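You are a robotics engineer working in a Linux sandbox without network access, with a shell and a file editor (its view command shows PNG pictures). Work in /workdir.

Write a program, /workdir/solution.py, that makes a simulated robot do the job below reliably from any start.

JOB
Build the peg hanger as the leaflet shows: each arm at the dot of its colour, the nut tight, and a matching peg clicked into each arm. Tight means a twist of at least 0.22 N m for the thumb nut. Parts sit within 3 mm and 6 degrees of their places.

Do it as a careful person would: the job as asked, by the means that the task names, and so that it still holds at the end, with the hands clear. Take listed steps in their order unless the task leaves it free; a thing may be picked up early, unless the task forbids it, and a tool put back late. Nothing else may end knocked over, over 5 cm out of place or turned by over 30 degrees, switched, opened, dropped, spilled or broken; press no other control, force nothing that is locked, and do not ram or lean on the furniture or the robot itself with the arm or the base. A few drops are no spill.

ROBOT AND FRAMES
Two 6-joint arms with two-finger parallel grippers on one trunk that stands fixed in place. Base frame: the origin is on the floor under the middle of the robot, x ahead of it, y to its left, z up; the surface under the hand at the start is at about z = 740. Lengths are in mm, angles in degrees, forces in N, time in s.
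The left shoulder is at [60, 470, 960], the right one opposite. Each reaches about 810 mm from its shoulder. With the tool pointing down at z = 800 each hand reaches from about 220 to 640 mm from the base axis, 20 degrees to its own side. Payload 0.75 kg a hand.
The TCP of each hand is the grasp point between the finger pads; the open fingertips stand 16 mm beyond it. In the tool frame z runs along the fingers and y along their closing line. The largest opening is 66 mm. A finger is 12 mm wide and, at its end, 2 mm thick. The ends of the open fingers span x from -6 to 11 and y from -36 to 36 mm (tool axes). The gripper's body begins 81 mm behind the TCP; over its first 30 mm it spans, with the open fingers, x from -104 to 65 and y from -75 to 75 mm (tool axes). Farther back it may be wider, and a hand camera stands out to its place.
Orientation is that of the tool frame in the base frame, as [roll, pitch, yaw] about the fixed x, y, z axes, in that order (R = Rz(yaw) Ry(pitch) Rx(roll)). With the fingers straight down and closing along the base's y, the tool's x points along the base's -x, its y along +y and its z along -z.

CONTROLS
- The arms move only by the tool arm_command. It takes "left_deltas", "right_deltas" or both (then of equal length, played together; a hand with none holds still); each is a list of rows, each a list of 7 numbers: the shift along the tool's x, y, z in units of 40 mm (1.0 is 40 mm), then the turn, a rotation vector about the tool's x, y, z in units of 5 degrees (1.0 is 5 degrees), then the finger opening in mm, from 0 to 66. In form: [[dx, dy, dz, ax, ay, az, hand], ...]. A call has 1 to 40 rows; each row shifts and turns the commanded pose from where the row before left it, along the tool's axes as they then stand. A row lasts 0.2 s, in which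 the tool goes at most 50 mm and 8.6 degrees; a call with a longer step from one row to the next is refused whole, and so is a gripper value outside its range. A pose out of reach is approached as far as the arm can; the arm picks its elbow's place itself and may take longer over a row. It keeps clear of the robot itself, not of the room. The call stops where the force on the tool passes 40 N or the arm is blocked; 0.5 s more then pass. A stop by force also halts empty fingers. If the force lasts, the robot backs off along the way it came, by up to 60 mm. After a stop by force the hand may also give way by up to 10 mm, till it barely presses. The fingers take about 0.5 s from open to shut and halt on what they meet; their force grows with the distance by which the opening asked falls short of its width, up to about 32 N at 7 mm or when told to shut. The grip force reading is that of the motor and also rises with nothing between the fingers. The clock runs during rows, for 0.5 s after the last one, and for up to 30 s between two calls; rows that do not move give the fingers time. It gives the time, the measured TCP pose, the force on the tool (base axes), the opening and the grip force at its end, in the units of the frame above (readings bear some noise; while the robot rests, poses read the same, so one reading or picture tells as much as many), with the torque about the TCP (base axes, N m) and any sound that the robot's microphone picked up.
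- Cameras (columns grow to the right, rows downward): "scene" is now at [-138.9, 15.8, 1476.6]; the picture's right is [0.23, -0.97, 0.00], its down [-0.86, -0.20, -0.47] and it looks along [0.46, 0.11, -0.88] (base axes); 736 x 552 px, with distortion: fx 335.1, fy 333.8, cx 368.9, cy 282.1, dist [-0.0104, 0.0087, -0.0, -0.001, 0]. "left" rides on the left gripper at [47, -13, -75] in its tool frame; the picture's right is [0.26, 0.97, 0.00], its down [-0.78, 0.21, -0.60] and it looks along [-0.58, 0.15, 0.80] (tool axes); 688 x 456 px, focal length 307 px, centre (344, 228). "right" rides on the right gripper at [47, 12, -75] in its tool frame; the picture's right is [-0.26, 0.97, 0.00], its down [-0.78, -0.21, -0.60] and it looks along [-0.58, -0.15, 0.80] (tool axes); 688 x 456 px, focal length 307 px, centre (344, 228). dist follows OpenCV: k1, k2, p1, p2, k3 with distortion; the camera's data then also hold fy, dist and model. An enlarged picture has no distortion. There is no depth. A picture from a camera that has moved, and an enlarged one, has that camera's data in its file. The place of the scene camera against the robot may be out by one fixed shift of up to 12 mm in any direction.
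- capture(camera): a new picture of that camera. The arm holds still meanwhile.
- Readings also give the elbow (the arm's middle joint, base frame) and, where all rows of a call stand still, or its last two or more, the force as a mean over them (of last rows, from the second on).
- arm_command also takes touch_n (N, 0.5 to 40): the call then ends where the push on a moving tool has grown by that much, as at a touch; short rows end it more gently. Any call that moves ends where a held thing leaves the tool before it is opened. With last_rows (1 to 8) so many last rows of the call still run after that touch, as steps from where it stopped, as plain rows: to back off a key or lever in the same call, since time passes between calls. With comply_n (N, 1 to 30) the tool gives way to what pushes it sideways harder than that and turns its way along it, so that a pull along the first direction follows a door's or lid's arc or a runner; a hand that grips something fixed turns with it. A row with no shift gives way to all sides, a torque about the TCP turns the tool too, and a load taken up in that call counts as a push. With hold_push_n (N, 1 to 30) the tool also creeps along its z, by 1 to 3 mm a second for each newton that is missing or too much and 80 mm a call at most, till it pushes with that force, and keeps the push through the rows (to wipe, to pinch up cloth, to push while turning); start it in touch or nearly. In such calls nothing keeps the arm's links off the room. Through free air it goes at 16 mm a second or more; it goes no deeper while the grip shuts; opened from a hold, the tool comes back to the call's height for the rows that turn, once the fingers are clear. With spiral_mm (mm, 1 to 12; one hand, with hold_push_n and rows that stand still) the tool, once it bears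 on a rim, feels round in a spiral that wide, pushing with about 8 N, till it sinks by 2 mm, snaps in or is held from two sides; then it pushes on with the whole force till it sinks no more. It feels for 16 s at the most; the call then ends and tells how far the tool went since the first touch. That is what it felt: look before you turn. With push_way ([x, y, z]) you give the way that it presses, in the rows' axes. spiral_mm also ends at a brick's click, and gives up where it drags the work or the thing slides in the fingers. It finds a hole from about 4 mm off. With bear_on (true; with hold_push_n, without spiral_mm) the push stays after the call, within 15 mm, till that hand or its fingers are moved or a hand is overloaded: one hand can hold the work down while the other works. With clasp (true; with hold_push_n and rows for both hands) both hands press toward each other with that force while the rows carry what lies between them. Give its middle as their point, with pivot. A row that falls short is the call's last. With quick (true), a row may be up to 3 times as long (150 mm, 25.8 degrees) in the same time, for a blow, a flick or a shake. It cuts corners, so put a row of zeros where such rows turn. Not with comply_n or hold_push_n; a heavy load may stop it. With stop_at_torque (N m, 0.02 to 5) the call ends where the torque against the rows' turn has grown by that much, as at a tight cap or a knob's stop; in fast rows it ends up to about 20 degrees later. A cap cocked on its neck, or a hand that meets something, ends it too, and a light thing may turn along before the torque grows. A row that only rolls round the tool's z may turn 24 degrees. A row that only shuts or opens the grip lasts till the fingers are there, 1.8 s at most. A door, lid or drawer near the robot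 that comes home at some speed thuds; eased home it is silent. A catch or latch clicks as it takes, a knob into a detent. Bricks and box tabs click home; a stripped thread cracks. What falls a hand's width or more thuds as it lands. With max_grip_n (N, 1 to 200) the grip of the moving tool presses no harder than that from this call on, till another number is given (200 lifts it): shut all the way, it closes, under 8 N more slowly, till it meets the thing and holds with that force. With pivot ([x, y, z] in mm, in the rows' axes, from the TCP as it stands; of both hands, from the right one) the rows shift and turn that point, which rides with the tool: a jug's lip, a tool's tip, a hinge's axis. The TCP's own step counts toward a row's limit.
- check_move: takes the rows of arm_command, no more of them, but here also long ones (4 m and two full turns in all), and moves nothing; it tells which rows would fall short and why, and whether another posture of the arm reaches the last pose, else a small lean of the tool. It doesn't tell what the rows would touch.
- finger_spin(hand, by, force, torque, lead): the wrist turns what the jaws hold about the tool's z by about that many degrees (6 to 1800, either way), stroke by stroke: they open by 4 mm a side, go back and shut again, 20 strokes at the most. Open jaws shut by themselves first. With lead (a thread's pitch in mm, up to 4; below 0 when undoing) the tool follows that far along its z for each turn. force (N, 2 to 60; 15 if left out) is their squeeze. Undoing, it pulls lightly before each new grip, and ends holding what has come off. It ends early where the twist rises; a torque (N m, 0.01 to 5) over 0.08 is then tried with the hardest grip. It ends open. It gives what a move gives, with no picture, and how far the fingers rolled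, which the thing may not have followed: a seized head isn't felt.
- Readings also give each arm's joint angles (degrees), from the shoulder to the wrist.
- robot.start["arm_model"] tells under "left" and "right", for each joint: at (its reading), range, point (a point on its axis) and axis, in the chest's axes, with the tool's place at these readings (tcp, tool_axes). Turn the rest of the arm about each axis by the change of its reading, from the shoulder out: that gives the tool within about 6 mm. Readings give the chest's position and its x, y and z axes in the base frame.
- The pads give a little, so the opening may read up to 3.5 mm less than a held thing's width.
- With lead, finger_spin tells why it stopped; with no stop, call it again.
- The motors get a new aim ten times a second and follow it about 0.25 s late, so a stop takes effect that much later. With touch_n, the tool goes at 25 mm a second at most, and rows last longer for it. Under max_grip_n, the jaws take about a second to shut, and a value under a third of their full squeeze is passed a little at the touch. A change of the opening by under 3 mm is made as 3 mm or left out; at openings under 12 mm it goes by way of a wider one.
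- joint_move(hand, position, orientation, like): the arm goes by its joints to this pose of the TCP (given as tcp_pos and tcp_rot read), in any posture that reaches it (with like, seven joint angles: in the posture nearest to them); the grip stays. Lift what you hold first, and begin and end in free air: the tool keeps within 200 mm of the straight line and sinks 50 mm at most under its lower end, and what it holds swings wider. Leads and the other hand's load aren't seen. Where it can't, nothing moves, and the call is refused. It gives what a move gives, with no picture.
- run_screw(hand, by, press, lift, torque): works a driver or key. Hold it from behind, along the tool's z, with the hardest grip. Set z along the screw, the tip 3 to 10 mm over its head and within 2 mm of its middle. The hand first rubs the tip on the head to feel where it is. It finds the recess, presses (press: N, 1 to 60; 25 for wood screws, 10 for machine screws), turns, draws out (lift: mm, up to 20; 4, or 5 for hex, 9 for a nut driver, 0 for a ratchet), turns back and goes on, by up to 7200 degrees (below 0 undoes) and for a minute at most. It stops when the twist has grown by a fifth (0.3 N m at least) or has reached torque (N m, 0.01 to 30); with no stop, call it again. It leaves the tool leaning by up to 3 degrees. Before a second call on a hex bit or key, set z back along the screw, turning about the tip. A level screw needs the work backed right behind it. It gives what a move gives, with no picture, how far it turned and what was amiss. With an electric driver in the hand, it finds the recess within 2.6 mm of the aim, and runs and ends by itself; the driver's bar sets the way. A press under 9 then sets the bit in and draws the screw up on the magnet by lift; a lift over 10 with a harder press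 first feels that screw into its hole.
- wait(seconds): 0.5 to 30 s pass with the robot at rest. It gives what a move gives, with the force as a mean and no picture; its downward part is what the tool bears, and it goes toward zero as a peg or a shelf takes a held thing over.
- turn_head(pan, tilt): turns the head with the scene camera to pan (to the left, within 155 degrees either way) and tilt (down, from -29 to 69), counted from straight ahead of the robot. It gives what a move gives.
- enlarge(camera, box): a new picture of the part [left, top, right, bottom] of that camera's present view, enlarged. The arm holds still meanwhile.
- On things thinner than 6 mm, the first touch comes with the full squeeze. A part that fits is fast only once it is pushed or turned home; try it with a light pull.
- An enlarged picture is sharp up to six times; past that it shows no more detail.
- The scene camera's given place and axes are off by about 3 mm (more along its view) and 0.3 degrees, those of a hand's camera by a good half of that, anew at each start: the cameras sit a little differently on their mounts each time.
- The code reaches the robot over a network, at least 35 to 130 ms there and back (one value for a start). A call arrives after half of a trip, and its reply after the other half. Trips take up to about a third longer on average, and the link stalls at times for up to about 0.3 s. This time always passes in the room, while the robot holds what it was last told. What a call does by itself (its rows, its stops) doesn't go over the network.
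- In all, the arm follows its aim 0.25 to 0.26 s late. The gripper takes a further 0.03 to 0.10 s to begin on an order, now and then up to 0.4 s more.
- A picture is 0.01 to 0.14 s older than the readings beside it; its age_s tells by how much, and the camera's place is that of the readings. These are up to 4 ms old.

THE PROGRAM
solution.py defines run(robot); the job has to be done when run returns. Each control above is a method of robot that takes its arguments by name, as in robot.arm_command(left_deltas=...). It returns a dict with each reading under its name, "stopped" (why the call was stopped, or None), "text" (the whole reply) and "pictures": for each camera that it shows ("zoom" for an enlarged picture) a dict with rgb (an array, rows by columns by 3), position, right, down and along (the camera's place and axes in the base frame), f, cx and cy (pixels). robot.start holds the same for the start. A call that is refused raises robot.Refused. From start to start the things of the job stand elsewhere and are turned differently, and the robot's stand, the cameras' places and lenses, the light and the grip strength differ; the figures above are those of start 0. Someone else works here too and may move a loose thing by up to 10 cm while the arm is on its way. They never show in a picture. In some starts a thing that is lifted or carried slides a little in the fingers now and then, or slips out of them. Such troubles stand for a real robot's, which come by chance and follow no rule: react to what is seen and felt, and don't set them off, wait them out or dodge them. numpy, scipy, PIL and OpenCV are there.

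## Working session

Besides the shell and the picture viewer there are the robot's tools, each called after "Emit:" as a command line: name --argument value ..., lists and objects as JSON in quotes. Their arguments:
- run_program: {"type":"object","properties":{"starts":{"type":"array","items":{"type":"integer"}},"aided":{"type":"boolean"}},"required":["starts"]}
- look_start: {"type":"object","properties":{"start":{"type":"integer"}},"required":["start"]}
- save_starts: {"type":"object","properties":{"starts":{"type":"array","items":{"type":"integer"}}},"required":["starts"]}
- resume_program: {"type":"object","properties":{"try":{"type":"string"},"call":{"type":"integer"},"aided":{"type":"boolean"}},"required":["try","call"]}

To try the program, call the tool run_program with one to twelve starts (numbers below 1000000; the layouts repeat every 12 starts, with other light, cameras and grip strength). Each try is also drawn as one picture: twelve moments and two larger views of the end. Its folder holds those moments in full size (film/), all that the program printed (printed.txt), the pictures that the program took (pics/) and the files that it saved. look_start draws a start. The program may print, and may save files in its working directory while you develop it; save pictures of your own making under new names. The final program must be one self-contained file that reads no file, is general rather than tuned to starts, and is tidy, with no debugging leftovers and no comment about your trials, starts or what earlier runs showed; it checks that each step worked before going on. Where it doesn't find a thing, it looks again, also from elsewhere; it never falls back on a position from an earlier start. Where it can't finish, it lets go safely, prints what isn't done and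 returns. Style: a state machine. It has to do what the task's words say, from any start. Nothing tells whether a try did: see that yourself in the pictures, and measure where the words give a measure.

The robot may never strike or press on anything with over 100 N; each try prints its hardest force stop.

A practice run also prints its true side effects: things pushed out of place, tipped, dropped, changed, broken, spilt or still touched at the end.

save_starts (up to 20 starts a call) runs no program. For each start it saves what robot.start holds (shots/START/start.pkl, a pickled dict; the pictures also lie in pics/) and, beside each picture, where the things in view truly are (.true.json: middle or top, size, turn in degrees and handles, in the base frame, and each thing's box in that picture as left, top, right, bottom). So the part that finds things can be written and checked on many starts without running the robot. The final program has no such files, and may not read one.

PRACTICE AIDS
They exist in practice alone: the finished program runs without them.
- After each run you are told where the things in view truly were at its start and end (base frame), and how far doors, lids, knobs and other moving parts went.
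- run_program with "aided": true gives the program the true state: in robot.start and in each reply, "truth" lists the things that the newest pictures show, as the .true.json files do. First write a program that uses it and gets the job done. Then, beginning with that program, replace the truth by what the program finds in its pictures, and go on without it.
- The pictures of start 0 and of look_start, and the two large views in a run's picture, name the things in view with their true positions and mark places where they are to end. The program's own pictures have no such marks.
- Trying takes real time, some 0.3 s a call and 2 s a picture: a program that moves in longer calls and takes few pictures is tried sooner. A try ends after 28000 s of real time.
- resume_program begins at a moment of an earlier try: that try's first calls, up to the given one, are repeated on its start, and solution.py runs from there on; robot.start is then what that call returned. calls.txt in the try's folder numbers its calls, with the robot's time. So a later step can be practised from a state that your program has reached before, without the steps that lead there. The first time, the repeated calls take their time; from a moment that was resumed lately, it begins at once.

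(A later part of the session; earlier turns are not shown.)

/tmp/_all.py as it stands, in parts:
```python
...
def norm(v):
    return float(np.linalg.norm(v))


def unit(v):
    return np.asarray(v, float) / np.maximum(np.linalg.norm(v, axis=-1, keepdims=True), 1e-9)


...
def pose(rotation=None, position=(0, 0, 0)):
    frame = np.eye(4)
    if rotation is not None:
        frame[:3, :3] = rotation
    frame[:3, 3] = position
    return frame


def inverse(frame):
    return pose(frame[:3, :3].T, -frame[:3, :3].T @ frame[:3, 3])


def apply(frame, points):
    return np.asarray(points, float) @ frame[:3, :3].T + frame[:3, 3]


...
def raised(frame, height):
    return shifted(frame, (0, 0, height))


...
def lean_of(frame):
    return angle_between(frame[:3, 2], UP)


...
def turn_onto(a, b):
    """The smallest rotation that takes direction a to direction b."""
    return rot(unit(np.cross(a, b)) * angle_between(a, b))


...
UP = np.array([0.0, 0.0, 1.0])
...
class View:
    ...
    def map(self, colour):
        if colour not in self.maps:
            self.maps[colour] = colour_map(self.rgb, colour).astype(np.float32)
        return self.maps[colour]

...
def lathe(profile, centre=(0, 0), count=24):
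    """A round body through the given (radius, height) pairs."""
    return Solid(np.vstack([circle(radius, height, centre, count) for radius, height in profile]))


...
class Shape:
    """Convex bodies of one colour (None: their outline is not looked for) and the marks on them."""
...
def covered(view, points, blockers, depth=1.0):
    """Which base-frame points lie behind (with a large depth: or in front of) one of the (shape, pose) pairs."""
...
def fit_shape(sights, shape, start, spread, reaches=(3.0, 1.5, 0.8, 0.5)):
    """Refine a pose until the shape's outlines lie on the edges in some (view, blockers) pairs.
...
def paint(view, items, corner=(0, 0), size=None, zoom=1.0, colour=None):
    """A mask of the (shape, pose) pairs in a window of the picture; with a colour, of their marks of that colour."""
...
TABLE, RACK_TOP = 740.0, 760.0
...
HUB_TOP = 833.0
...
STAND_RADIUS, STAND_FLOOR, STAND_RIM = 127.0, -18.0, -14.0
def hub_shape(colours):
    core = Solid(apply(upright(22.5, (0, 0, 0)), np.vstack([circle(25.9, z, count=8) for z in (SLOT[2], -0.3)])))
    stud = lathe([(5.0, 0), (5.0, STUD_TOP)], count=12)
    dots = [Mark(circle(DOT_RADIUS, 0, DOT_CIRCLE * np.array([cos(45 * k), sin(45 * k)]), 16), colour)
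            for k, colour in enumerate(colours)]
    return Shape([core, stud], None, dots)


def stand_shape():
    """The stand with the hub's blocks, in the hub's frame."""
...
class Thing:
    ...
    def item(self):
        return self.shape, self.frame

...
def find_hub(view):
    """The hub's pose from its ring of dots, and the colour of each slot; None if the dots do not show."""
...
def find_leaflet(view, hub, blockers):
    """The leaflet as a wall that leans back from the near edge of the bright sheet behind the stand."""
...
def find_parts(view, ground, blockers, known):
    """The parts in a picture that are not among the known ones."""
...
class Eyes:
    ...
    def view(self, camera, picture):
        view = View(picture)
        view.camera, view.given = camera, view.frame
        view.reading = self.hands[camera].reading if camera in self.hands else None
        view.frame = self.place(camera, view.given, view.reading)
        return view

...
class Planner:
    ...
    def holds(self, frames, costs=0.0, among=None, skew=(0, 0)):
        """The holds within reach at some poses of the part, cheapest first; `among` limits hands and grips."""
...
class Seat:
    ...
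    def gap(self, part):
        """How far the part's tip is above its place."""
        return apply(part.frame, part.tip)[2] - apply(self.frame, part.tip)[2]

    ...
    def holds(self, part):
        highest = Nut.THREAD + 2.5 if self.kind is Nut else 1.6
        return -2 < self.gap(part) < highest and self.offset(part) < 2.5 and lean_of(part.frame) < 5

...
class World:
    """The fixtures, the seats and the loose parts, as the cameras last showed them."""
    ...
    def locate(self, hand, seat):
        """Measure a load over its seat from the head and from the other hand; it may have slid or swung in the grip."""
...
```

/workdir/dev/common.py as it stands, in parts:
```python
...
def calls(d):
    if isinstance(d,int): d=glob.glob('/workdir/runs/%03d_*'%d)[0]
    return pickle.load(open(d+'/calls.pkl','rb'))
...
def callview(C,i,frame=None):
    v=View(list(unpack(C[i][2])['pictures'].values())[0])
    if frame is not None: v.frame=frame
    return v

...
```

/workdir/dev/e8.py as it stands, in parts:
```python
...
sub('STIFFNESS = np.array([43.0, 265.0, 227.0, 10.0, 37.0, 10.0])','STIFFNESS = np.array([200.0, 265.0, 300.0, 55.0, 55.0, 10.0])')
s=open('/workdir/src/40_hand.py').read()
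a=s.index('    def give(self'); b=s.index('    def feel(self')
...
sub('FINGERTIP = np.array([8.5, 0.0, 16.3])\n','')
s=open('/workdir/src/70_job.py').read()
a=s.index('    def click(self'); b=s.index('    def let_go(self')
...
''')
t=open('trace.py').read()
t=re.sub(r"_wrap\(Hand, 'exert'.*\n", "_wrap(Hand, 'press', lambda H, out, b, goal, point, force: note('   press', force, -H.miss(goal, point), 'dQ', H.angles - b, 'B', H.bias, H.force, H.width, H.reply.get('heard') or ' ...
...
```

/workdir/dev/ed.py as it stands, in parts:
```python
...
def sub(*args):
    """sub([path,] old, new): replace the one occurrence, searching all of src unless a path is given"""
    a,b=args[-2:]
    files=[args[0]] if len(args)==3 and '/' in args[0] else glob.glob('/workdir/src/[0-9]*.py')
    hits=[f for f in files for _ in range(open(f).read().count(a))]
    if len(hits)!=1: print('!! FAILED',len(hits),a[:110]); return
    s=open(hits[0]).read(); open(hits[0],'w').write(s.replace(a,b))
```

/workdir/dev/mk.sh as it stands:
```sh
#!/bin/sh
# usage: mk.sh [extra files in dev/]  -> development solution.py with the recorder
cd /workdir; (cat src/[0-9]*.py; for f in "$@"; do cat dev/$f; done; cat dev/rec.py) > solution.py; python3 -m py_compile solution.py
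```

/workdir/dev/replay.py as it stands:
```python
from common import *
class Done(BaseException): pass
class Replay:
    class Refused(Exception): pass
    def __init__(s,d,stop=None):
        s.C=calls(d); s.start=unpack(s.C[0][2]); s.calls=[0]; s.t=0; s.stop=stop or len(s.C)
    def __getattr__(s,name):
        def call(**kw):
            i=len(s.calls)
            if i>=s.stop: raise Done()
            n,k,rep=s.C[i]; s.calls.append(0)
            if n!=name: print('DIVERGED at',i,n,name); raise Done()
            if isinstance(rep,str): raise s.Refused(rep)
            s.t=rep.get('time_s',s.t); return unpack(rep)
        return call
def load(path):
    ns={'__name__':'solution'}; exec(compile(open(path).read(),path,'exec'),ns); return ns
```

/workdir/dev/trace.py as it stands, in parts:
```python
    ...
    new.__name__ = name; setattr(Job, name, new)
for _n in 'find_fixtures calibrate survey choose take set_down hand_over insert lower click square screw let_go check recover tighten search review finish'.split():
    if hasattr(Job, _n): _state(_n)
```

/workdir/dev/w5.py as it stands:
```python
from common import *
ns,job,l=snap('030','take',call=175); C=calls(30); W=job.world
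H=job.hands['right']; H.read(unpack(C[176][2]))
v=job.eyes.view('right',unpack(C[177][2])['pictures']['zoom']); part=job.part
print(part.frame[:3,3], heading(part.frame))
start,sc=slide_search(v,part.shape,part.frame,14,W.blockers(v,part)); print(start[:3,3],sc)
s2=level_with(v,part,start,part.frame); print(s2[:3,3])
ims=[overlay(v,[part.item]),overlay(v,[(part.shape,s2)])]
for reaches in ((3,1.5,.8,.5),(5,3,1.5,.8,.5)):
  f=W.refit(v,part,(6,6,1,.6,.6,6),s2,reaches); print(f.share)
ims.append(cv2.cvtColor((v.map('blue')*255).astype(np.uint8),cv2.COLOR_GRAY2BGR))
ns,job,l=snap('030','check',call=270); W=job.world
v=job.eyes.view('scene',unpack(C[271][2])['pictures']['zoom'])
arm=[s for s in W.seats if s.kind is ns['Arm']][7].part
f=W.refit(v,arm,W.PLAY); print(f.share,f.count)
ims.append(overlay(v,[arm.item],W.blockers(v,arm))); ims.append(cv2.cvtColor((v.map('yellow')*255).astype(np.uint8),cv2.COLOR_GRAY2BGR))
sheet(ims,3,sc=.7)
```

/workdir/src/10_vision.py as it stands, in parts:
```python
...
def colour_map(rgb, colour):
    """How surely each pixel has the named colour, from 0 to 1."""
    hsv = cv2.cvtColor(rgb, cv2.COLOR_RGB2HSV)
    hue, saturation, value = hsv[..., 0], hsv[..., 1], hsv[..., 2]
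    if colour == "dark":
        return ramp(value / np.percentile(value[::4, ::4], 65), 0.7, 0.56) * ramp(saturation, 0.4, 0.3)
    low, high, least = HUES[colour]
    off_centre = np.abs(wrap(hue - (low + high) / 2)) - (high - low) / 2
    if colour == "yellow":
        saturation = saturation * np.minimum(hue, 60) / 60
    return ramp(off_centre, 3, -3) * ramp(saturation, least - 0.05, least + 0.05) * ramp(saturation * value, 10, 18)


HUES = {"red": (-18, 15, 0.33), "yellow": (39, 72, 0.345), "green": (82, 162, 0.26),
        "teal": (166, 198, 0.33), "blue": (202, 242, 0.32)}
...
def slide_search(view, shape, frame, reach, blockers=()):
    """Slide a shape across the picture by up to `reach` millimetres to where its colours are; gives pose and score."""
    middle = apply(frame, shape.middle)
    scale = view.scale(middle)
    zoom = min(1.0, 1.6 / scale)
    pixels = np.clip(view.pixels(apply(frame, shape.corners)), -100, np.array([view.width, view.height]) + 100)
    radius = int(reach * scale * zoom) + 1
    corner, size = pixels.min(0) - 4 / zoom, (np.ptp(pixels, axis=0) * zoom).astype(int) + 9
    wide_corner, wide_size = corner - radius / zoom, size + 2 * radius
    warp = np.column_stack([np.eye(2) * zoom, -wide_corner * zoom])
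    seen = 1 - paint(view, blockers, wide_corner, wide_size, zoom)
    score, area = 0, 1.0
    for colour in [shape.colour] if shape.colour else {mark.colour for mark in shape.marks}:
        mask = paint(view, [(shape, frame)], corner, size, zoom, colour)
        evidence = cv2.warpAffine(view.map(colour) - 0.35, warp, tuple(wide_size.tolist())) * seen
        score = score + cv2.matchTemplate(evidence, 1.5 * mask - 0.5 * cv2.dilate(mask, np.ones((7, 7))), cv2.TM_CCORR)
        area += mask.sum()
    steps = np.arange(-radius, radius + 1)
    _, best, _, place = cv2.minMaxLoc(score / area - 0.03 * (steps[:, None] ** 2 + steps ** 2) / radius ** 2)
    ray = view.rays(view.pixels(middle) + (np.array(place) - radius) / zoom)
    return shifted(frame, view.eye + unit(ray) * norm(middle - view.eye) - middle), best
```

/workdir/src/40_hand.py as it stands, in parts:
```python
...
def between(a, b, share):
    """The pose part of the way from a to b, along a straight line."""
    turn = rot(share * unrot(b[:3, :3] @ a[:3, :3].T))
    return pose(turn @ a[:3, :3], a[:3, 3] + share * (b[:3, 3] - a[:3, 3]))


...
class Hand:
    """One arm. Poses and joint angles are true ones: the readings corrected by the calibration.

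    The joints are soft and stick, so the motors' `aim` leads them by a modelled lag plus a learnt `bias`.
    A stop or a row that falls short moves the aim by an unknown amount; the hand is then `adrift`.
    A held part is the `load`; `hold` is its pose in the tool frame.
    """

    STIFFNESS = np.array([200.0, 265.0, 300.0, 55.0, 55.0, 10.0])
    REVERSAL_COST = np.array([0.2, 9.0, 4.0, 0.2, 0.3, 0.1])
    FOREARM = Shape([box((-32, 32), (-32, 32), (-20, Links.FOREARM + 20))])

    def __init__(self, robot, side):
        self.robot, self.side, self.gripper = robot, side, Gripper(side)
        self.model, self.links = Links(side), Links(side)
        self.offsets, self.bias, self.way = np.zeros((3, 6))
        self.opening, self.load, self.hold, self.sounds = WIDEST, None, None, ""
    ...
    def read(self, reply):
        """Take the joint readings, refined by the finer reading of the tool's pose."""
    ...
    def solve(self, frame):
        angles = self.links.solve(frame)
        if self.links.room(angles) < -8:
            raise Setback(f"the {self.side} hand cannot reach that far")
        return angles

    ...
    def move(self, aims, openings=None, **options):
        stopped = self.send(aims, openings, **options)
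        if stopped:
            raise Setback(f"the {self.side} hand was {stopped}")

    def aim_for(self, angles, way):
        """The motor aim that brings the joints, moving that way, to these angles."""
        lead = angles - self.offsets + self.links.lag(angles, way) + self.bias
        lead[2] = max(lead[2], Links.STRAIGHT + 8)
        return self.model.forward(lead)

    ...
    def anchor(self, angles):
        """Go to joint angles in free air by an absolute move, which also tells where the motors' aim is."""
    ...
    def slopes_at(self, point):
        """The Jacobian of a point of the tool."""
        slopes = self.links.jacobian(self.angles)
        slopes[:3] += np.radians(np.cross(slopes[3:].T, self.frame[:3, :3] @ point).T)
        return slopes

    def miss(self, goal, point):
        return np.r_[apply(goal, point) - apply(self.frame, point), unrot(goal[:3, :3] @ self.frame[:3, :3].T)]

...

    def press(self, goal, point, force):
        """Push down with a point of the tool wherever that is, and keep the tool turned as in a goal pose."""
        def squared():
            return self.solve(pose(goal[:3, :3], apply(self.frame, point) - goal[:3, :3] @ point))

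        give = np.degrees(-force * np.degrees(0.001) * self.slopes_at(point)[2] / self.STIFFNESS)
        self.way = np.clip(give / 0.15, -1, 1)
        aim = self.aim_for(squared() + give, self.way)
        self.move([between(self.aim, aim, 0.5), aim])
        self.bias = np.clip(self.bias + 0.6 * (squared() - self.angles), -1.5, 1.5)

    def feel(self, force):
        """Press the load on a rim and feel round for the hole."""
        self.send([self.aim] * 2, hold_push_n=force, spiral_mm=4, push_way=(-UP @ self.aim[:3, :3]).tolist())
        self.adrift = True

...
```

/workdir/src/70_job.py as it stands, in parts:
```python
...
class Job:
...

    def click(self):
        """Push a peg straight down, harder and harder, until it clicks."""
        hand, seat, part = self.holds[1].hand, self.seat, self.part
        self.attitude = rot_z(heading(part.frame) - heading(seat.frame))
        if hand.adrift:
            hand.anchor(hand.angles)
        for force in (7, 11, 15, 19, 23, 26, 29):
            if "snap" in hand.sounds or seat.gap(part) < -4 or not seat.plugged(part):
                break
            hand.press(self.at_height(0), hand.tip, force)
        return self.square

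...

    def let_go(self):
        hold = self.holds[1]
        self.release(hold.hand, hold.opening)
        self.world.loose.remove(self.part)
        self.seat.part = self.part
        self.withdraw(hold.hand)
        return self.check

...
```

View /workdir/m1.png

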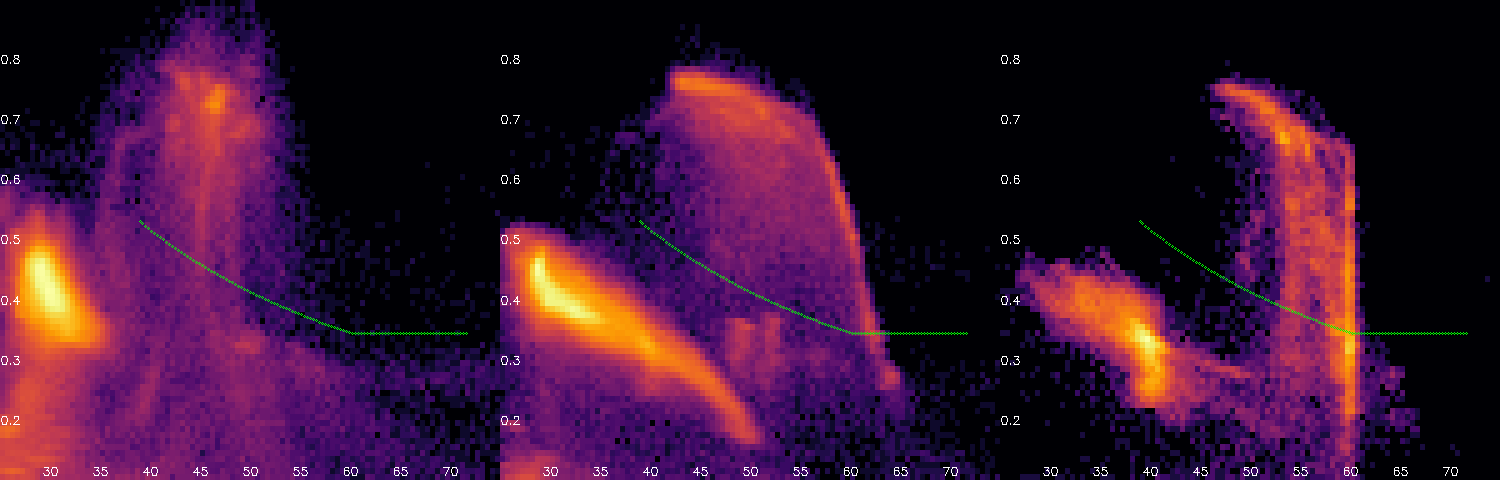

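```bash
cd /workdir/dev && cat > e10.py <<'EOF'
from ed import sub
sub('''        saturation = saturation * np.minimum(hue, 60) / 60
''','''        least = np.interp(hue, (low, 60), (0.53, least))
''')
sub('"yellow": (39, 72, 0.345)','"yellow": (39, 72, 0.245)')
sub('''    seen = 1 - paint(view, blockers, wide_corner, wide_size, zoom)
''','''    corners = apply(frame, shape.corners) - view.eye
    front = view.eye + unit(corners) * np.linalg.norm(corners, axis=1).min()
    unclear = [item for item in blockers if item[0].colour in ("dark", shape.colour) or covered(view, front, [item]).any()]
    seen = 1 - paint(view, unclear, wide_corner, wide_size, zoom)
''')
s=open('/workdir/src/40_hand.py').read()
a=s.index('    def press(self'); b=s.index('    def feel(self')
s=s[:a]+'''    def press(self, goal, point, force):
        """Push down with a point of the tool, keeping the tool straight over or under a goal pose."""
        def posture():
            return self.solve(raised(goal, -self.miss(goal, point)[2]))

        give = np.degrees(-force * np.degrees(0.001) * self.slopes_at(point)[2] / self.STIFFNESS)
        self.way = np.array([0, min(force, 1), 0, 0, 0, 0])
        aim = self.aim_for(posture() + give, self.way)
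        self.move([between(self.aim, aim, 0.5), aim])
        self.bias = np.clip(self.bias + 0.5 * (posture() - self.angles), -1.5, 1.5)

'''+s[b:]
open('/workdir/src/40_hand.py','w').write(s)
sub('STIFFNESS = np.array([200.0, 265.0, 300.0, 55.0, 55.0, 10.0])','STIFFNESS = np.array([200.0, 250.0, 330.0, 65.0, 60.0, 10.0])')
s=open('/workdir/src/70_job.py').read()
a=s.index('    def click(self'); b=s.index('    def let_go(self')
s=s[:a]+'''    def plumb(self, hand):
        """The tool pose in which the held peg stands upright with its tip where it is."""
        frame, tip = self.part.frame, self.part.tip
        axes = turn_onto(frame[:3, 2], UP) @ frame[:3, :3]
        return pose(axes, apply(frame, tip) - axes @ tip) @ inverse(hand.hold)

    def square(self, hand):
        """Look at a plugged peg and set it upright under a light push, until it is."""
        for _ in range(3):
            hand.press(self.plumb(hand), hand.tip, 5)
            self.world.locate(hand, self.seat)
            if lean_of(self.part.frame) < 2.5:
                break

    def click(self):
        """Push a peg straight down, harder and harder, until it clicks; it may swing in the fingers meanwhile."""
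        hand, seat, part = self.holds[1].hand, self.seat, self.part
        if hand.adrift:
            hand.anchor(hand.angles)
        for _ in range(3):
            goal = self.plumb(hand)
            for force in (7, 11, 15, 19, 23, 26, 29):
                if "snap" not in hand.sounds and seat.gap(part) > -3.5 and norm(hand.miss(goal, hand.tip)[:2]) < 6:
                    hand.press(goal, hand.tip, force)
            self.square(hand)
            if "snap" in hand.sounds or seat.gap(part) < 0.6:
                break
        hand.press(hand.frame, hand.tip, 0)
        return self.let_go

'''+s[b:]
open('/workdir/src/70_job.py','w').write(s)
t=open('trace.py').read().replace('click square screw','click screw'); open('trace.py','w').write(t)
EOF
python3 e10.py; cd ..; sh dev/mk.sh trace.py; cd dev; python3 w5.py; cat v17.py
```

```text
[ 591.84 -237.88  760.  ] 98.0
[ 592.27 -237.97  760.35] 0.505607816641182
[ 592.56 -237.96  760.  ]
[175 0s 0r]    fit r blue 132 0.78 90 [-0.36  0.7  -0.16  0.14  0.2  -0.84]
0.7796415287655462
[175 0s 0r]    fit r blue 132 0.78 90 [-0.36  0.7  -0.15  0.14  0.19 -0.83]
0.7796306149742122
[270 0s 0r]    fit s yellow 128 0.93 139 [-0.58  1.19 -0.   -0.01 -0.   -0.25]
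0.9346211183566152 139
import time
from common import *
from replay import Replay
def desc(h):
    T=h.tool; q=h.hand.links.solve(T)
    return '%s(%d,%d az%d t%d%s b%d w%d c%.1f)'%(h.hand.side[0].upper(),h.grip.point[0],h.grip.point[2],bearing(T[:3,2]),angle_between(T[:3,2],-UP),'^' if T[2,0]>0.01 else '',q[2]-11.2,q[4],h.cost)+(str(h.skew) if any(h.skew) else '')
def layout(k):
    fn=f'/tmp/lay{k}.pkl'; d=f'/workdir/runs/010_start{k}'; C=calls(d); s=callview(C,4); v=callview(C,5); R=Replay(d)
    hands={x:Hand(R,x) for x in('left','right')}
    HUB,cols=find_hub(v); sh=hub_shape(cols); HUB=fit_shape([(v,[])],sh,HUB,[15,15,.1,.3,.3,5]).frame
    stand=(stand_shape(),HUB); leaf=find_leaflet(s,HUB,[stand])
    ground=lambda p: HUB_TOP+STAND_FLOOR if norm((p-HUB[:3,3])[:2])<105 else TABLE
    truth=[x for i in (6,7) for x in C[i][2]['truth']]; found=[]
    if os.path.exists(fn): found=[globals()[n](c,F) for n,c,F in pickle.load(open(fn,'rb'))]
    else:
        for i in (6,7):
            found+=find_parts(callview(C,i),ground,[stand,(sh,HUB)],[p.item for p in found]+[(Shape([lathe([(46,-18),(46,0)])]),HUB),leaf])
        pickle.dump([(type(p).__name__,p.colour,p.frame) for p in found],open(fn,'wb'))
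    off=np.median([min((np.array(x['centre'])-p.middle for x in truth),key=norm) for p in found],0)*[1,1,0]
    HUB=upright(heading(HUB),HUB[:3,3]+off); stand=(stand[0],HUB)
    yaw=[x['yaw'] for x in truth if 'peg' in x['name']][0]
    for p in found:
        p.frame=shifted(p.frame,off)
        if isinstance(p,Peg): p.frame=upright(yaw,[*p.frame[:2,3],760])
    return hands,Thing(sh,HUB),cols,[World.PLATFORM.item,stand,(sh,HUB),leaf],found
if __name__=='__main__':
  for k in map(int,sys.argv[2:]):
    hands,hub,cols,fix,found=layout(k); worst=float(sys.argv[1])
    print('layout',k%12,hub.frame[:2,3].round(),len(found)); T=time.time()
    for seat in seats_on(hub,cols):
        t=time.time(); plans=[]
        for p in [p for p in found if type(p) is seat.kind and p.colour==seat.colour and not hasattr(p,'used')]:
            room=Room(fix+[o.item for o in found if o is not p])
            plans.append((*Planner(hands,room,p).plan(*seat.goals()),p))
        c,h,p=min(plans,key=lambda x:x[0]); p.used=1; at=p.middle[:2].round(); p.frame=seat.frame; seat.part=p
        if c>worst: print('  %-10s %4d %.1f %.1fs'%(p.name,heading(seat.frame),c,time.time()-t),at,' '.join(map(desc,h or [])), ('yaw%d'%wrap(heading(h[-1].frame)-heading(seat.frame))) if h and seat.kind is Peg else '')
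    print('  time',round(time.time()-T))
```

```bash
cd /workdir/dev && nproc && cat > w7.py <<'EOF'
from common import *
from replay import Replay
for k in map(int,sys.argv[1:]):
    d=f'/workdir/runs/010_start{k}'; C=calls(d); s=callview(C,4); v=callview(C,5)
    HUB,cols=find_hub(v); sh=hub_shape(cols); f=fit_shape([(v,[])],sh,HUB,[15,15,.1,.3,.3,5]); HUB=f.frame
    stand=(stand_shape(),HUB); leaf=find_leaflet(s,HUB,[stand])
    ground=lambda p: HUB_TOP+STAND_FLOOR if norm((p-HUB[:3,3])[:2])<105 else TABLE
    found=[]
    for i in (6,7):
        found+=find_parts(callview(C,i),ground,[World.PLATFORM.item,stand,(sh,HUB)]+[p.item for p in found],[p.item for p in found]+[(Shape([lathe([(46,-18),(46,0)])]),HUB),leaf])
    old=pickle.load(open(f'/tmp/lay{k}.pkl','rb')) if os.path.exists(f'/tmp/lay{k}.pkl') else []
    dd=[min(norm(F[:3,3]-p.frame[:3,3]) for n,c,F in old if c==p.colour) for p in found] if old else [0]
    print(k,round(f.share,2),len(found),sum(isinstance(p,Arm) for p in found),sum(isinstance(p,Peg) for p in found),[p.name for p in found if lean_of(p.frame)>10],round(max(dd),1))
EOF
(python3 w7.py 12 13 14 15 16 17 & python3 w7.py 18 19 20 21 22 23; wait)
```

```text
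2
12 0.98 18 8 8 [] 2.8
13 0.98 18 8 8 [] 1.9
14 0.99 18 8 8 [] 2.5
15 0.96 18 8 8 [] 2.9
16 0.99 18 8 8 [] 2.2
17 0.99 18 8 8 [] 2.3
18 0.96 18 8 8 [] 2.4
19 0.99 18 8 8 [] 2.5
20 0.97 18 8 8 [] 2.0
21 0.98 18 8 8 [] 2.4
22 1.0 18 8 8 [] 2.2
23 0.98 18 8 8 [] 2.2
```

```bash
cd /workdir && cat > dev/x13.py <<'EOF'

_N = [0]
def STOP(job, name):
    _N[0] += name == 'recover'
    return _N[0] >= 9 or _time.time() - _T0 > 4600
EOF
cat > dev/sum.sh <<'EOF'
#!/bin/sh
# usage: sum.sh RUN -> one line per part and every setback
for d in /workdir/runs/$1*; do echo "## $d"; grep -E "== (take|screw|tighten|search|finish)|inspected|Setback|feel|Not done|built|Traceback|Error|No .* is in sight|Could not|real time" $d/printed.txt | sed -E 's/ +/ /g; s/\[ /[/g; s/ turn .*//; s/inspected True [a-z]+ [a-z]+/ ->/; s/feel .*/feel/' | awk '{ if ($0 ~ / -> |feel/) { sub(/^\[[^]]*\]/,""); printf "%s", $0 } else printf "\n%s", $0 } END {print ""}' | sed -E 's/== take //; s/ az/ /g' | cut -c1-190; done
EOF
sh dev/mk.sh trace.py x13.py; rm -rf src_v3; cp -r src src_v3
```

```text
(no output)
```

Emit:
run_program --starts '[25,26,32,34]'

```text
start 25: the program ran to its end; ended at 1010 s after 783 calls; force stops 0; side effects: none; picture: runs/031_start25/film.png
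truly, at the start (base frame, mm): hanger arm middle [588.0, 251.0, 749.0], turned 180.0 degrees; hanger arm middle [500.0, 166.0, 749.0], turned 76.0 degrees; hanger arm middle [493.0, 426.0, 749.0], turned -95.0 degrees; hanger arm middle [600.0, 333.0, 749.0], turned 1.0 degrees; hanger arm middle [404.0, 165.0, 749.0], turned 24.0 degrees; hanger arm middle [629.0, 414.0, 749.0], turned -21.0 degrees; hanger arm middle [648.0, 144.0, 749.0], turned -37.0 degrees; hanger arm middle [407.0, 263.0, 749.0], turned 26.0 degrees; clamping disc middle [362.0, -112.0, 744.0], turned 29.0 degrees; swivel peg middle [590.0, -282.0, 785.0], turned -99.0 degrees; swivel peg middle [638.0, -338.0, 785.0], turned -99.0 degrees; swivel peg middle [605.0, -187.0, 785.0], turned -99.0 degrees; swivel peg middle [653.0, -243.0, 785.0], turned -99.0 degrees; swivel peg middle [660.0, -196.0, 785.0], turned -99.0 degrees; swivel peg middle [598.0, -235.0, 785.0], turned -99.0 degrees; swivel peg middle [645.0, -291.0, 785.0], turned -99.0 degrees
truly, at the end (base frame, mm): hanger arm middle [521.0, 75.0, 828.0], turned 90.0 degrees; hanger arm middle [469.0, 55.0, 828.0], turned 134.0 degrees; hanger arm middle [595.0, 1.0, 828.0], turned 1.0 degrees; hanger arm middle [467.0, -51.0, 828.0], turned -136.0 degrees; hanger arm middle [520.0, -74.0, 828.0], turned -91.0 degrees; hanger arm middle [575.0, -52.0, 828.0], turned -43.0 degrees; hanger arm middle [445.0, 0.0, 828.0], turned -179.0 degrees; hanger arm middle [573.0, 55.0, 828.0], turned 46.0 degrees; clamping disc middle [520.0, 1.0, 837.0], turned 105.0 degrees; swivel peg middle [519.0, -115.0, 863.0], turned -91.0 degrees; swivel peg middle [604.0, -80.0, 863.0], turned -46.0 degrees; swivel peg middle [636.0, 1.0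, 863.0], turned -52.0 degrees; swivel peg middle [437.0, -80.0, 863.0], turned 44.0 degrees; swivel peg middle [521.0, 116.0, 863.0], turned 92.0 degrees; swivel peg middle [440.0, 85.0, 863.0], turned -46.0 degrees; swivel peg middle [404.0, 0.0, 863.0], turned -1.0 degrees
.7 
[767 996s 3273r]    press 3 [-0.31  0.37  6.91  0.06 -0.13  0.26] dQ [-0.03  0.19 -0.61  0.48  0.9  -0.59] B [-0.05  0.12 -1.05  0.05  0.53 -0.21] [-6.6 -9.5  1.9] 13.9  
[767 996s 3273r] == click
[768 997s 3279r]    press 7 [-0.7  -0.77 -0.53 -0.36  0.14  0.23] dQ [-0.04  0.1  -0.31  0.5   0.63 -0.71] B [-0.04  0.13 -0.99 -0.1   0.3   0.06] [-4.8 -8.4  5. ] 13.9  
[769 998s 3285r]    press 11 [-0.76 -0.96 -1.96 -0.45  0.39 -0.25] dQ [ 0.05  0.25 -0.3  -0.22  0.36  0.66] B [-0.06  0.07 -0.73 -0.17 -0.2   0.04] [-4.1 -6.3  9.7] 13.9  
[770 999s 3291r]    press 15 [-0.5  -0.84 -3.55 -0.45  0.17 -0.04] dQ [ 0.    0.08  0.24 -0.19 -0.47 -0.07] B [-0.08  0.03 -0.55 -0.19 -0.57  0.1 ] [ 2.1  4.2 16.2] 13.9  
[771 1000s 3298r]    press 19 [-0.91 -1.25 -7.29 -0.6   0.29 -0.32] dQ [ 0.07  0.31  0.07 -0.38 -0.11  0.62] B [-0.14 -0.02 -0.31 -0.09 -1.13 -0.06] [ 1.2  3.2 20.8] 13.9 snap 
[772 1001s 3305r]    press 5 [ 1.44  1.94 -0.04  0.61 -0.42  0.33] dQ [-0.11 -0.36  1.31 -0.31 -2.39  0.26] B [-0.1  -0.06 -0.42 -0.1  -0.59  0.05] [3.3 6.5 9.8] 13.9  
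[773 1001s 3307r]    fit s yellow 128 0.4 7 [ 0.25  0.1   0.   -0.    0.    0.61]
[774 1001s 3309r]    fit l yellow 128 0.72 62 [-1.11 -0.4  -1.4   0.05 -0.34  0.72]
[775 1001s 3310r]    fit r yellow 128 0.93 101 [-0.04 -1.47 -0.06 -0.    0.3   0.58]
[775 1001s 3310r]    fit s+l+r yellow 132 0.71 118 [-0.89  0.69  0.46  0.91  0.16  1.19]
[775 1001s 3310r]    located tip [-0.3  -0.04  0.03] turn [0.19 0.01 1.47]
[776 1002s 3319r]    press 0 [ 0.5   0.58  0.27  0.55 -0.16 -0.2 ] dQ [-0.02 -0.16  0.49 -0.3  -0.82  0.6 ] B [-0.09  0.01 -0.67  0.06 -0.17 -0.25] [-0.2  0.5 -1.1] 13.9  
[776 1002s 3319r] == let_go
[777 1003s 3323r]    fingers 27.0 26.9 [ 0.02  0.06  0.19 -0.16 -0.19  0.3 ]  0.0
[778 1008s 3330r]    follow 19 [-1.92  1.83 -5.06 -0.82  0.74  0.06] bias [-0.78  0.01 -0.39  0.96  0.87 -0.75]
[779 1009s 3331r] == check
[780 1009s 3333r]    realigned [0.05 0.09 0.07 0.1  0.16 0.1  0.31 0.95]
[781 1009s 3335r]    fit s yellow 128 0.95 118 [-0.02  0.01  0.   -0.01  0.   -0.07]
[782 1009s 3336r]    fit l yellow 128 0.66 75 [ 0.6  -0.23  0.03  0.05 -0.02 -0.02]
[783 1009s 3337r]    fit r yellow 128 0.83 50 [ 0.62 -0.98 -0.02  0.01  0.06  0.07]
[783 1009s 3337r]    fit s+l+r yellow 132 0.94 259 [-0.1   0.02 -0.43  0.18  0.1  -1.03]
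[783 1009s 3337r]    inspected True yellow peg gap -0.43 off 0.12 turn [ 0.18  0.1  -0.05]
[783 1009s 3337r] == choose
[783 1009s 3337r] == finish
The peg hanger is built.
real time 3337

start 26: the program ran to its end; ended at 214 s after 163 calls; force stops 0; side effects: none; picture: runs/031_start26/film.png
truly, at the start (base frame, mm): hanger arm middle [558.0, 230.0, 749.0], turned -117.0 degrees; hanger arm middle [433.0, 131.0, 749.0], turned 164.0 degrees; hanger arm middle [331.0, 308.0, 749.0], turned 30.0 degrees; hanger arm middle [683.0, 229.0, 749.0], turned -95.0 degrees; hanger arm middle [465.0, 313.0, 749.0], turned 3.0 degrees; hanger arm middle [524.0, 353.0, 749.0], turned 0.0 degrees; hanger arm middle [647.0, 130.0, 749.0], turned -161.0 degrees; hanger arm middle [405.0, 195.0, 749.0], turned 16.0 degrees; clamping disc middle [304.0, 34.0, 744.0], turned 112.0 degrees; swivel peg middle [523.0, -317.0, 785.0], turned -109.0 degrees; swivel peg middle [561.0, -380.0, 785.0], turned -109.0 degrees; swivel peg middle [554.0, -226.0, 785.0], turned -109.0 degrees; swivel peg middle [592.0, -289.0, 785.0], turned -109.0 degrees; swivel peg middle [607.0, -244.0, 785.0], turned -109.0 degrees; swivel peg middle [539.0, -271.0, 785.0], turned -109.0 degrees; swivel peg middle [576.0, -335.0, 785.0], turned -109.0 degrees
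truly, at the end (base frame, mm): hanger arm middle [522.0, -75.0, 828.0], turned -89.0 degrees; hanger arm middle [433.0, 131.0, 749.0], turned 164.0 degrees; hanger arm middle [595.0, 1.0, 828.0], turned 0.0 degrees; hanger arm middle [683.0, 229.0, 749.0], turned -95.0 degrees; hanger arm middle [520.0, 75.0, 828.0], turned 89.0 degrees; hanger arm middle [524.0, 353.0, 749.0], turned 0.0 degrees; hanger arm middle [647.0, 130.0, 749.0], turned -161.0 degrees; hanger arm middle [405.0, 195.0, 749.0], turned 16.0 degrees; clamping disc middle [304.0, 34.0, 744.0], turned 112.0 degrees; swivel peg middle [523.0, -317.0, 785.0], turned -109.0 degrees; swivel peg middle [561.0, -380.0, 785.0], turned -109.0 degrees; swivel peg middle [554.0, -226.0, 785.0], turned -109.0 degrees; swivel peg middle [592.0, -289.0, 785.0], turned -109.0 degrees; swivel peg middle [607.0, -244.0, 785.0], turned -109.0 degrees; swivel peg middle [539.0, -271.0, 785.0], turned -109.0 degrees; swivel peg middle [576.0, -335.0, 785.0], turned -109.0 degrees
.25 -0.22] Fz 2.3 
[137 180s 400r]    nudge! [ 0.87  1.01  1.82 -0.04  0.52  0.44] dq [ 0.03  0.41 -0.02  0.   -0.26 -0.17] way [ 1  1 -1 -1 -1  1] bias [ 0.01 -0.04  0.24  0.35 -0.25 -0.22] Fz 2.1 
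[137 180s 400r] == let_go
[138 181s 404r]    fingers 22.0 21.8 [-0.35 -0.42 -0.11 -0.17  0.15 -0.01]  0.07
[139 185s 409r]    follow 13 [-0.01 -0.79 -5.51 -0.41  0.41  0.25] bias [-0.02 -0.63 -0.19  0.26  0.27  0.55]
[140 186s 411r] == check
[141 186s 412r]    fit s hub 40 1.0 111 [-0.36  0.63 -0.   -0.    0.    0.74]
[142 186s 414r]    fit l hub 40 0.98 99 [-0.3  -0.03 -0.04 -0.   -0.04 -0.06]
[143 186s 415r]    fit r hub 40 1.0 100 [ 0.21  0.66 -0.94 -0.11  0.04  0.03]
[143 186s 415r]    fit s+l+r red 128 0.97 378 [ 0.05  0.36 -0.01  0.28  0.14 -0.17]
[143 186s 415r]    inspected True red arm gap -0.02 off 0.35 turn [ 0.28  0.14 -0.17]
[143 186s 415r] == choose
No green arm is in sight and within reach.
[143 186s 416r] == search
[144 190s 422r]    follow 11 [-0.24 -0.51 -1.68  0.13  0.14 -0.13] bias [-0.21 -0.08 -0.24  0.18  0.21 -0.11]
[146 193s 428r]    follow 8 [ 0.53 -0.8   0.26 -0.01  0.07 -0.1 ] bias [-0.04 -0.24  0.44  0.   -0.26  0.  ]
[148 195s 432r]    follow 5 [-3.31 -0.44 -3.49  0.07  0.39 -0.06] bias [-0.2   0.   -0.17 -0.05  0.1   0.  ]
[150 198s 438r]    follow 7 [-0.02  0.75 -4.02  0.43  0.26 -0.29] bias [ 0.11 -0.39 -0.42  0.    0.32  0.24]
[152 200s 444r]    follow 9 [-0.88 -0.16 -3.18  0.17  0.57  0.17] bias [-0.18 -0.12 -0.26  0.33  0.33 -0.39]
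[153 204s 449r]    follow 11 [-0.76  0.47 -2.03  0.09  0.32  0.06] bias [-0.04 -0.15 -0.22 -0.03  0.04  0.03]
[155 206s 455r]    follow 8 [ 0.48 -2.48 -0.41  0.18 -0.26 -0.18] bias [ 0.31  0.37 -0.72  0.    0.65  0.  ]
[157 209s 460r]    follow 5 [-0.3   0.62 -0.46  0.03 -0.35 -0.1 ] bias [-0.18  0.   -0.44  0.09  0.53 -0.1 ]
[159 211s 465r]    follow 7 [-0.13 -2.12 -3.28 -0.7   0.38 -0.04] bias [ 0.19 -0.33 -0.29  0.   -0.16  0.  ]
[161 214s 471r]    follow 9 [-2.25 -0.4  -4.64 -0.35  0.47  0.16] bias [ 0.02 -0.12 -0.52  0.36  0.16  0.25]
[161 214s 471r] == survey
[163 214s 475r] == choose
No green arm is in sight and within reach.
[163 214s 475r] == finish
Not done: green arm (step 2), blue arm (step 3), yellow arm (step 3), yellow arm (step 3), blue arm (step 3), dark disc (step 4), teal nut (step 5), green peg (step 6), red peg (step 6), red peg (step 6), green peg (step 6), blue peg (step 7), yellow peg (step 7), yellow peg (step 7), blue peg (step 7), tightening the nut (step 5)
real time 475

start 32: the program ran to its end; ended at 307 s after 242 calls; force stops 0; side effects: ph arm1 is still touched; picture: runs/031_start32/film.png
truly, at the start (base frame, mm): hanger arm middle [623.0, 267.0, 749.0], turned 18.0 degrees; hanger arm middle [517.0, 198.0, 749.0], turned -8.0 degrees; hanger arm middle [558.0, 397.0, 749.0], turned -14.0 degrees; hanger arm middle [639.0, 344.0, 749.0], turned 0.0 degrees; hanger arm middle [376.0, 259.0, 749.0], turned -11.0 degrees; hanger arm middle [779.0, 431.0, 749.0], turned 169.0 degrees; hanger arm middle [717.0, 276.0, 749.0], turned 93.0 degrees; hanger arm middle [484.0, 325.0, 749.0], turned -2.0 degrees; clamping disc middle [386.0, -56.0, 744.0], turned 113.0 degrees; swivel peg middle [547.0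, -271.0, 785.0], turned -119.0 degrees; swivel peg middle [573.0, -340.0, 785.0], turned -119.0 degrees; swivel peg middle [593.0, -186.0, 785.0], turned -119.0 degrees; swivel peg middle [619.0, -256.0, 785.0], turned -119.0 degrees; swivel peg middle [642.0, -213.0, 785.0], turned -119.0 degrees; swivel peg middle [570.0, -229.0, 785.0], turned -119.0 degrees; swivel peg middle [596.0, -298.0, 785.0], turned -119.0 degrees
truly, at the end (base frame, mm): hanger arm middle [571.0, 124.0, 828.0], turned 89.0 degrees; hanger arm middle [518.0, 197.0, 750.0], turned -7.0 degrees; hanger arm middle [646.0, 47.0, 828.0], turned -4.0 degrees; hanger arm middle [639.0, 344.0, 749.0], turned 0.0 degrees; hanger arm middle [570.0, -26.0, 828.0], turned -91.0 degrees; hanger arm middle [779.0, 431.0, 749.0], turned 169.0 degrees; hanger arm middle [496.0, 50.0, 828.0], turned 180.0 degrees; hanger arm middle [484.0, 325.0, 749.0], turned -2.0 degrees; clamping disc middle [386.0, -56.0, 744.0], turned 113.0 degrees; swivel peg middle [547.0, -271.0, 785.0], turned -119.0 degrees; swivel peg middle [573.0, -340.0, 785.0], turned -119.0 degrees; swivel peg middle [593.0, -186.0, 785.0], turned -119.0 degrees; swivel peg middle [619.0, -256.0, 785.0], turned -119.0 degrees; swivel peg middle [642.0, -213.0, 785.0], turned -119.0 degrees; swivel peg middle [570.0, -229.0, 785.0], turned -119.0 degrees; swivel peg middle [596.0, -298.0, 785.0], turned -119.0 degrees
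294s 695r]    fit s+l+r green 128 0.85 398 [-0.49 -0.52 -0.06 -1.07  0.21 -0.29]
[233 294s 695r]    inspected True green arm gap -0.08 off 0.72 turn [-1.07  0.21 -0.29]
[233 294s 695r] == choose
[233 294s 695r] == take yellow arm -45 L(3,12 az-8 t44 b104) L(3,12 az-45 t43 b47)
[234 301s 704r]    follow 21 [-2.97  2.16 -1.31  0.17  0.51 -0.07] bias [ 0.    0.26 -0.16 -0.35  0.28  0.35]
[235 301s 705r]    fit l yellow 128 0.91 146 [-0.2   0.2   0.23 -0.31  0.37 -0.31]
[236 302s 708r]    follow 4 [-1.97 -0.04 -0.58 -0.22  0.22 -0.14] bias [ 0.    0.14 -0.37  0.66  0.24 -0.79]
[237 303s 709r]    nudge [ 0.67 -0.08  0.3   0.14  0.1   0.22] dq [-0.    1.16 -0.84  0.12  0.51  0.01] way [ 0  1 -1 -1  1  1] bias [ 0.    0.1  -0.15 -0.11  0.18 -0.12] Fz 3.8 
[238 304s 710r]    nudge [ 0.78 -1.06  1.43  0.2  -0.03 -0.05] dq [ 0.07  0.55 -0.15 -1.22  0.17  1.07] way [ 0  1 -1 -1  1  1] bias [ 0.    0.18 -0.01 -0.22  0.12  0.17] Fz 4.3 
[239 305s 712r]    nudge [-0.11 -1.12 -0.63  0.14  0.39 -0.16] dq [-0.08  0.17 -0.03  0.   -0.4   0.  ] way [ 0  1 -1  1 -1 -1] bias [ 0.    0.11 -0.01  0.5   0.47 -0.28] Fz 3.4 
[240 306s 713r]    nudge [-0.01  0.62 -1.3   0.5   0.32  0.53] dq [ 0.15  0.16 -0.11  1.39  0.6  -0.9 ] way [ 1  1 -1  1  1 -1] bias [ 0.   -0.04  0.11 -0.06  0.41  0.14] Fz 4.5 
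[241 306s 715r]    nudge [-0.03  0.32 -1.25  0.37  0.35  0.81] dq [ 0.08  0.03 -0.09  0.43  0.08 -0.06] way [ 1  1 -1 -1  1  1] bias [ 0.14 -0.04  0.2  -0.55  0.78  0.32] Fz 3.7 
[242 307s 717r]    fingers 0 15.8 [ 0.25 -0.32  0.84  0.35 -0.59  0.09]  -0.11
[242 307s 717r] == insert
Setback: the left hand has no clear way
[242 307s 717r] == recover
Setback: the left hand has no clear way
[242 307s 717r] == recover
Setback: the left hand has no clear way
[242 307s 717r] == recover
Setback: the left hand has no clear way
[242 307s 717r] == recover
Setback: the left hand has no clear way
[242 307s 717r] == recover
Setback: the left hand has no clear way
[242 307s 718r] == recover
Setback: the left hand has no clear way
[242 307s 718r] == recover
Setback: the left hand has no clear way
[242 307s 718r] == finish
Could not clear the hands: the left hand has no clear way
Not done: yellow arm (step 3), blue arm (step 3), blue arm (step 3), yellow arm (step 3), dark disc (step 4), teal nut (step 5), green peg (step 6), red peg (step 6), red peg (step 6), green peg (step 6), yellow peg (step 7), blue peg (step 7), blue peg (step 7), yellow peg (step 7), tightening the nut (step 5)
real time 718

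start 34: the program ran to its end; ended at 1051 s after 811 calls; force stops 0; side effects: none; picture: runs/031_start34/film.png
truly, at the start (base frame, mm): hanger arm middle [662.0, 282.0, 749.0], turned -71.0 degrees; hanger arm middle [538.0, 157.0, 749.0], turned 154.0 degrees; hanger arm middle [533.0, 402.0, 749.0], turned 122.0 degrees; hanger arm middle [765.0, 321.0, 749.0], turned 86.0 degrees; hanger arm middle [528.0, 292.0, 749.0], turned 13.0 degrees; hanger arm middle [679.0, 412.0, 749.0], turned -127.0 degrees; hanger arm middle [676.0, 182.0, 749.0], turned -154.0 degrees; hanger arm middle [404.0, 124.0, 749.0], turned -13.0 degrees; clamping disc middle [329.0, -182.0, 744.0], turned -34.0 degrees; swivel peg middle [553.0, -293.0, 785.0], turned -101.0 degrees; swivel peg middle [598.0, -351.0, 785.0], turned -101.0 degrees; swivel peg middle [571.0, -199.0, 785.0], turned -101.0 degrees; swivel peg middle [617.0, -257.0, 785.0], turned -101.0 degrees; swivel peg middle [626.0, -210.0, 785.0], turned -101.0 degrees; swivel peg middle [562.0, -246.0, 785.0], turned -101.0 degrees; swivel peg middle [608.0, -304.0, 785.0], turned -101.0 degrees
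truly, at the end (base frame, mm): hanger arm middle [573.0, 76.0, 828.0], turned 86.0 degrees; hanger arm middle [625.0, -51.0, 828.0], turned -43.0 degrees; hanger arm middle [645.0, 1.0, 828.0], turned 1.0 degrees; hanger arm middle [517.0, -51.0, 828.0], turned -137.0 degrees; hanger arm middle [571.0, -75.0, 828.0], turned -91.0 degrees; hanger arm middle [520.0, 56.0, 828.0], turned 131.0 degrees; hanger arm middle [496.0, 3.0, 828.0], turned 176.0 degrees; hanger arm middle [625.0, 52.0, 828.0], turned 43.0 degrees; clamping disc middle [571.0, 0.0, 837.0], turned -137.0 degrees; swivel peg middle [570.0, -115.0, 863.0], turned -92.0 degrees; swivel peg middle [493.0, 86.0, 863.0], turned -48.0 degrees; swivel peg middle [686.0, 1.0, 863.0], turned -53.0 degrees; swivel peg middle [655.0, 80.0, 862.0], turned 40.0 degrees; swivel peg middle [576.0, 117.0, 863.0], turned -92.0 degrees; swivel peg middle [654.0, -80.0, 863.0], turned -42.0 degrees; swivel peg middle [455.0, 6.0, 863.0], turned -2.0 degrees
3.6 
[795 1036s 3371r]    press 3 [ 0.37  0.59  5.84  0.01 -0.21  0.11] dQ [ 0.04 -0.    0.24 -0.22 -0.26 -0.09] B [-0.07  0.17  0.01 -0.1   0.11  0.19] [2.5 3.5 5.8] 13.7  
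[795 1036s 3371r] == click
[796 1038s 3378r]    press 7 [-0.78 -0.54 -1.24 -0.09  0.07  0.13] dQ [-0.06  0.01  0.08  0.58  0.08 -0.54] B [-0.07  0.25 -0.11 -0.19  0.12  0.31] [2.4 5.2 9.5] 13.7  
[797 1038s 3385r]    press 11 [-1.75 -1.75 -1.85 -0.25  0.41 -0.43] dQ [ 0.09 -0.04  0.02 -0.37  0.52  0.83] B [-0.11  0.37 -0.22 -0.13 -0.18  0.05] [-3.1 -5.8 13.2] 14.0  
[798 1040s 3392r]    press 15 [-1.85 -1.99 -3.04 -0.47  0.27 -0.15] dQ [ 0.01  0.06  0.1  -0.02 -0.12 -0.32] B [-0.16  0.51 -0.35 -0.1  -0.49  0.01] [-2.9 -4.6 16. ] 13.7  
[799 1040s 3401r]    press 19 [-2.39 -2.29 -6.29 -0.61  0.6  -0.07] dQ [-0.06  0.28 -0.07  0.49  0.02 -0.41] B [-0.18  0.62 -0.35 -0.45 -1.01  0.32] [-2.7 -2.5 21.1] 13.7 snap 
[800 1042s 3410r]    press 5 [ 3.09  3.04 -0.46  0.54 -0.53  0.2 ] dQ [-0.04  0.    0.93 -1.61 -2.42  1.49] B [-0.13  0.36 -0.03 -0.34 -0.66  0.31] [ 3.3  6.9 12.3] 14.0  
[801 1042s 3412r]    fit s yellow 128 0.53 22 [ 0.06 -1.65 -0.   -0.   -0.    0.35]
[802 1042s 3414r]    fit l yellow 128 0.52 51 [ 0.97  0.04  0.42  0.09  0.25 -0.76]
[803 1042s 3416r]    fit r yellow 128 0.95 101 [-0.05 -0.75 -1.1  -0.01 -0.23 -0.48]
[803 1042s 3416r]    fit s+l+r yellow 132 0.8 121 [-0.29  1.34  0.68 -0.09  0.26  0.12]
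[803 1042s 3416r]    located tip [-0.06 -0.35 -0.25] turn [-0.85  0.22  0.37]
[804 1043s 3423r]    press 0 [0.2  0.45 0.21 0.35 0.11 0.03] dQ [-0.1  -0.06  0.16  0.4  -0.38 -0.18] B [-0.08  0.38 -0.12 -0.53 -0.46  0.39] [3.3 5.7 0.8] 13.7  
[804 1043s 3423r] == let_go
[805 1044s 3427r]    fingers 26.4 26.9 [ 0.89 -0.5   0.03 -0.17 -0.32  0.06]  -0.08
[806 1048s 3432r]    follow 17 [ 0.17  1.43 -4.81 -0.65  0.49  0.18] bias [-0.66 -0.41 -0.11  0.58  0.77 -0.21]
[807 1049s 3433r] == check
[808 1049s 3435r]    realigned [0.06 0.03 0.12 0.05 0.14 0.03 0.06 1.89]
[809 1049s 3437r]    fit s yellow 128 0.94 116 [ 0.01  0.07  0.   -0.    0.   -0.  ]
[810 1049s 3438r]    fit l yellow 128 0.49 42 [-0.5   0.27 -0.99  0.04 -0.12 -0.06]
[811 1049s 3439r]    fit r yellow 128 0.95 54 [ 2.09 -3.94 -0.96  0.06  0.07  0.06]
[811 1049s 3439r]    fit s+l+r yellow 132 0.86 227 [-0.05 -0.12 -0.02 -0.79 -0.01 -1.09]
[811 1049s 3439r]    inspected True yellow peg gap -0.01 off 0.25 turn [-0.79 -0.02  0.65]
[811 1049s 3439r] == choose
[811 1049s 3439r] == finish
The peg hanger is built.
real time 3439
```

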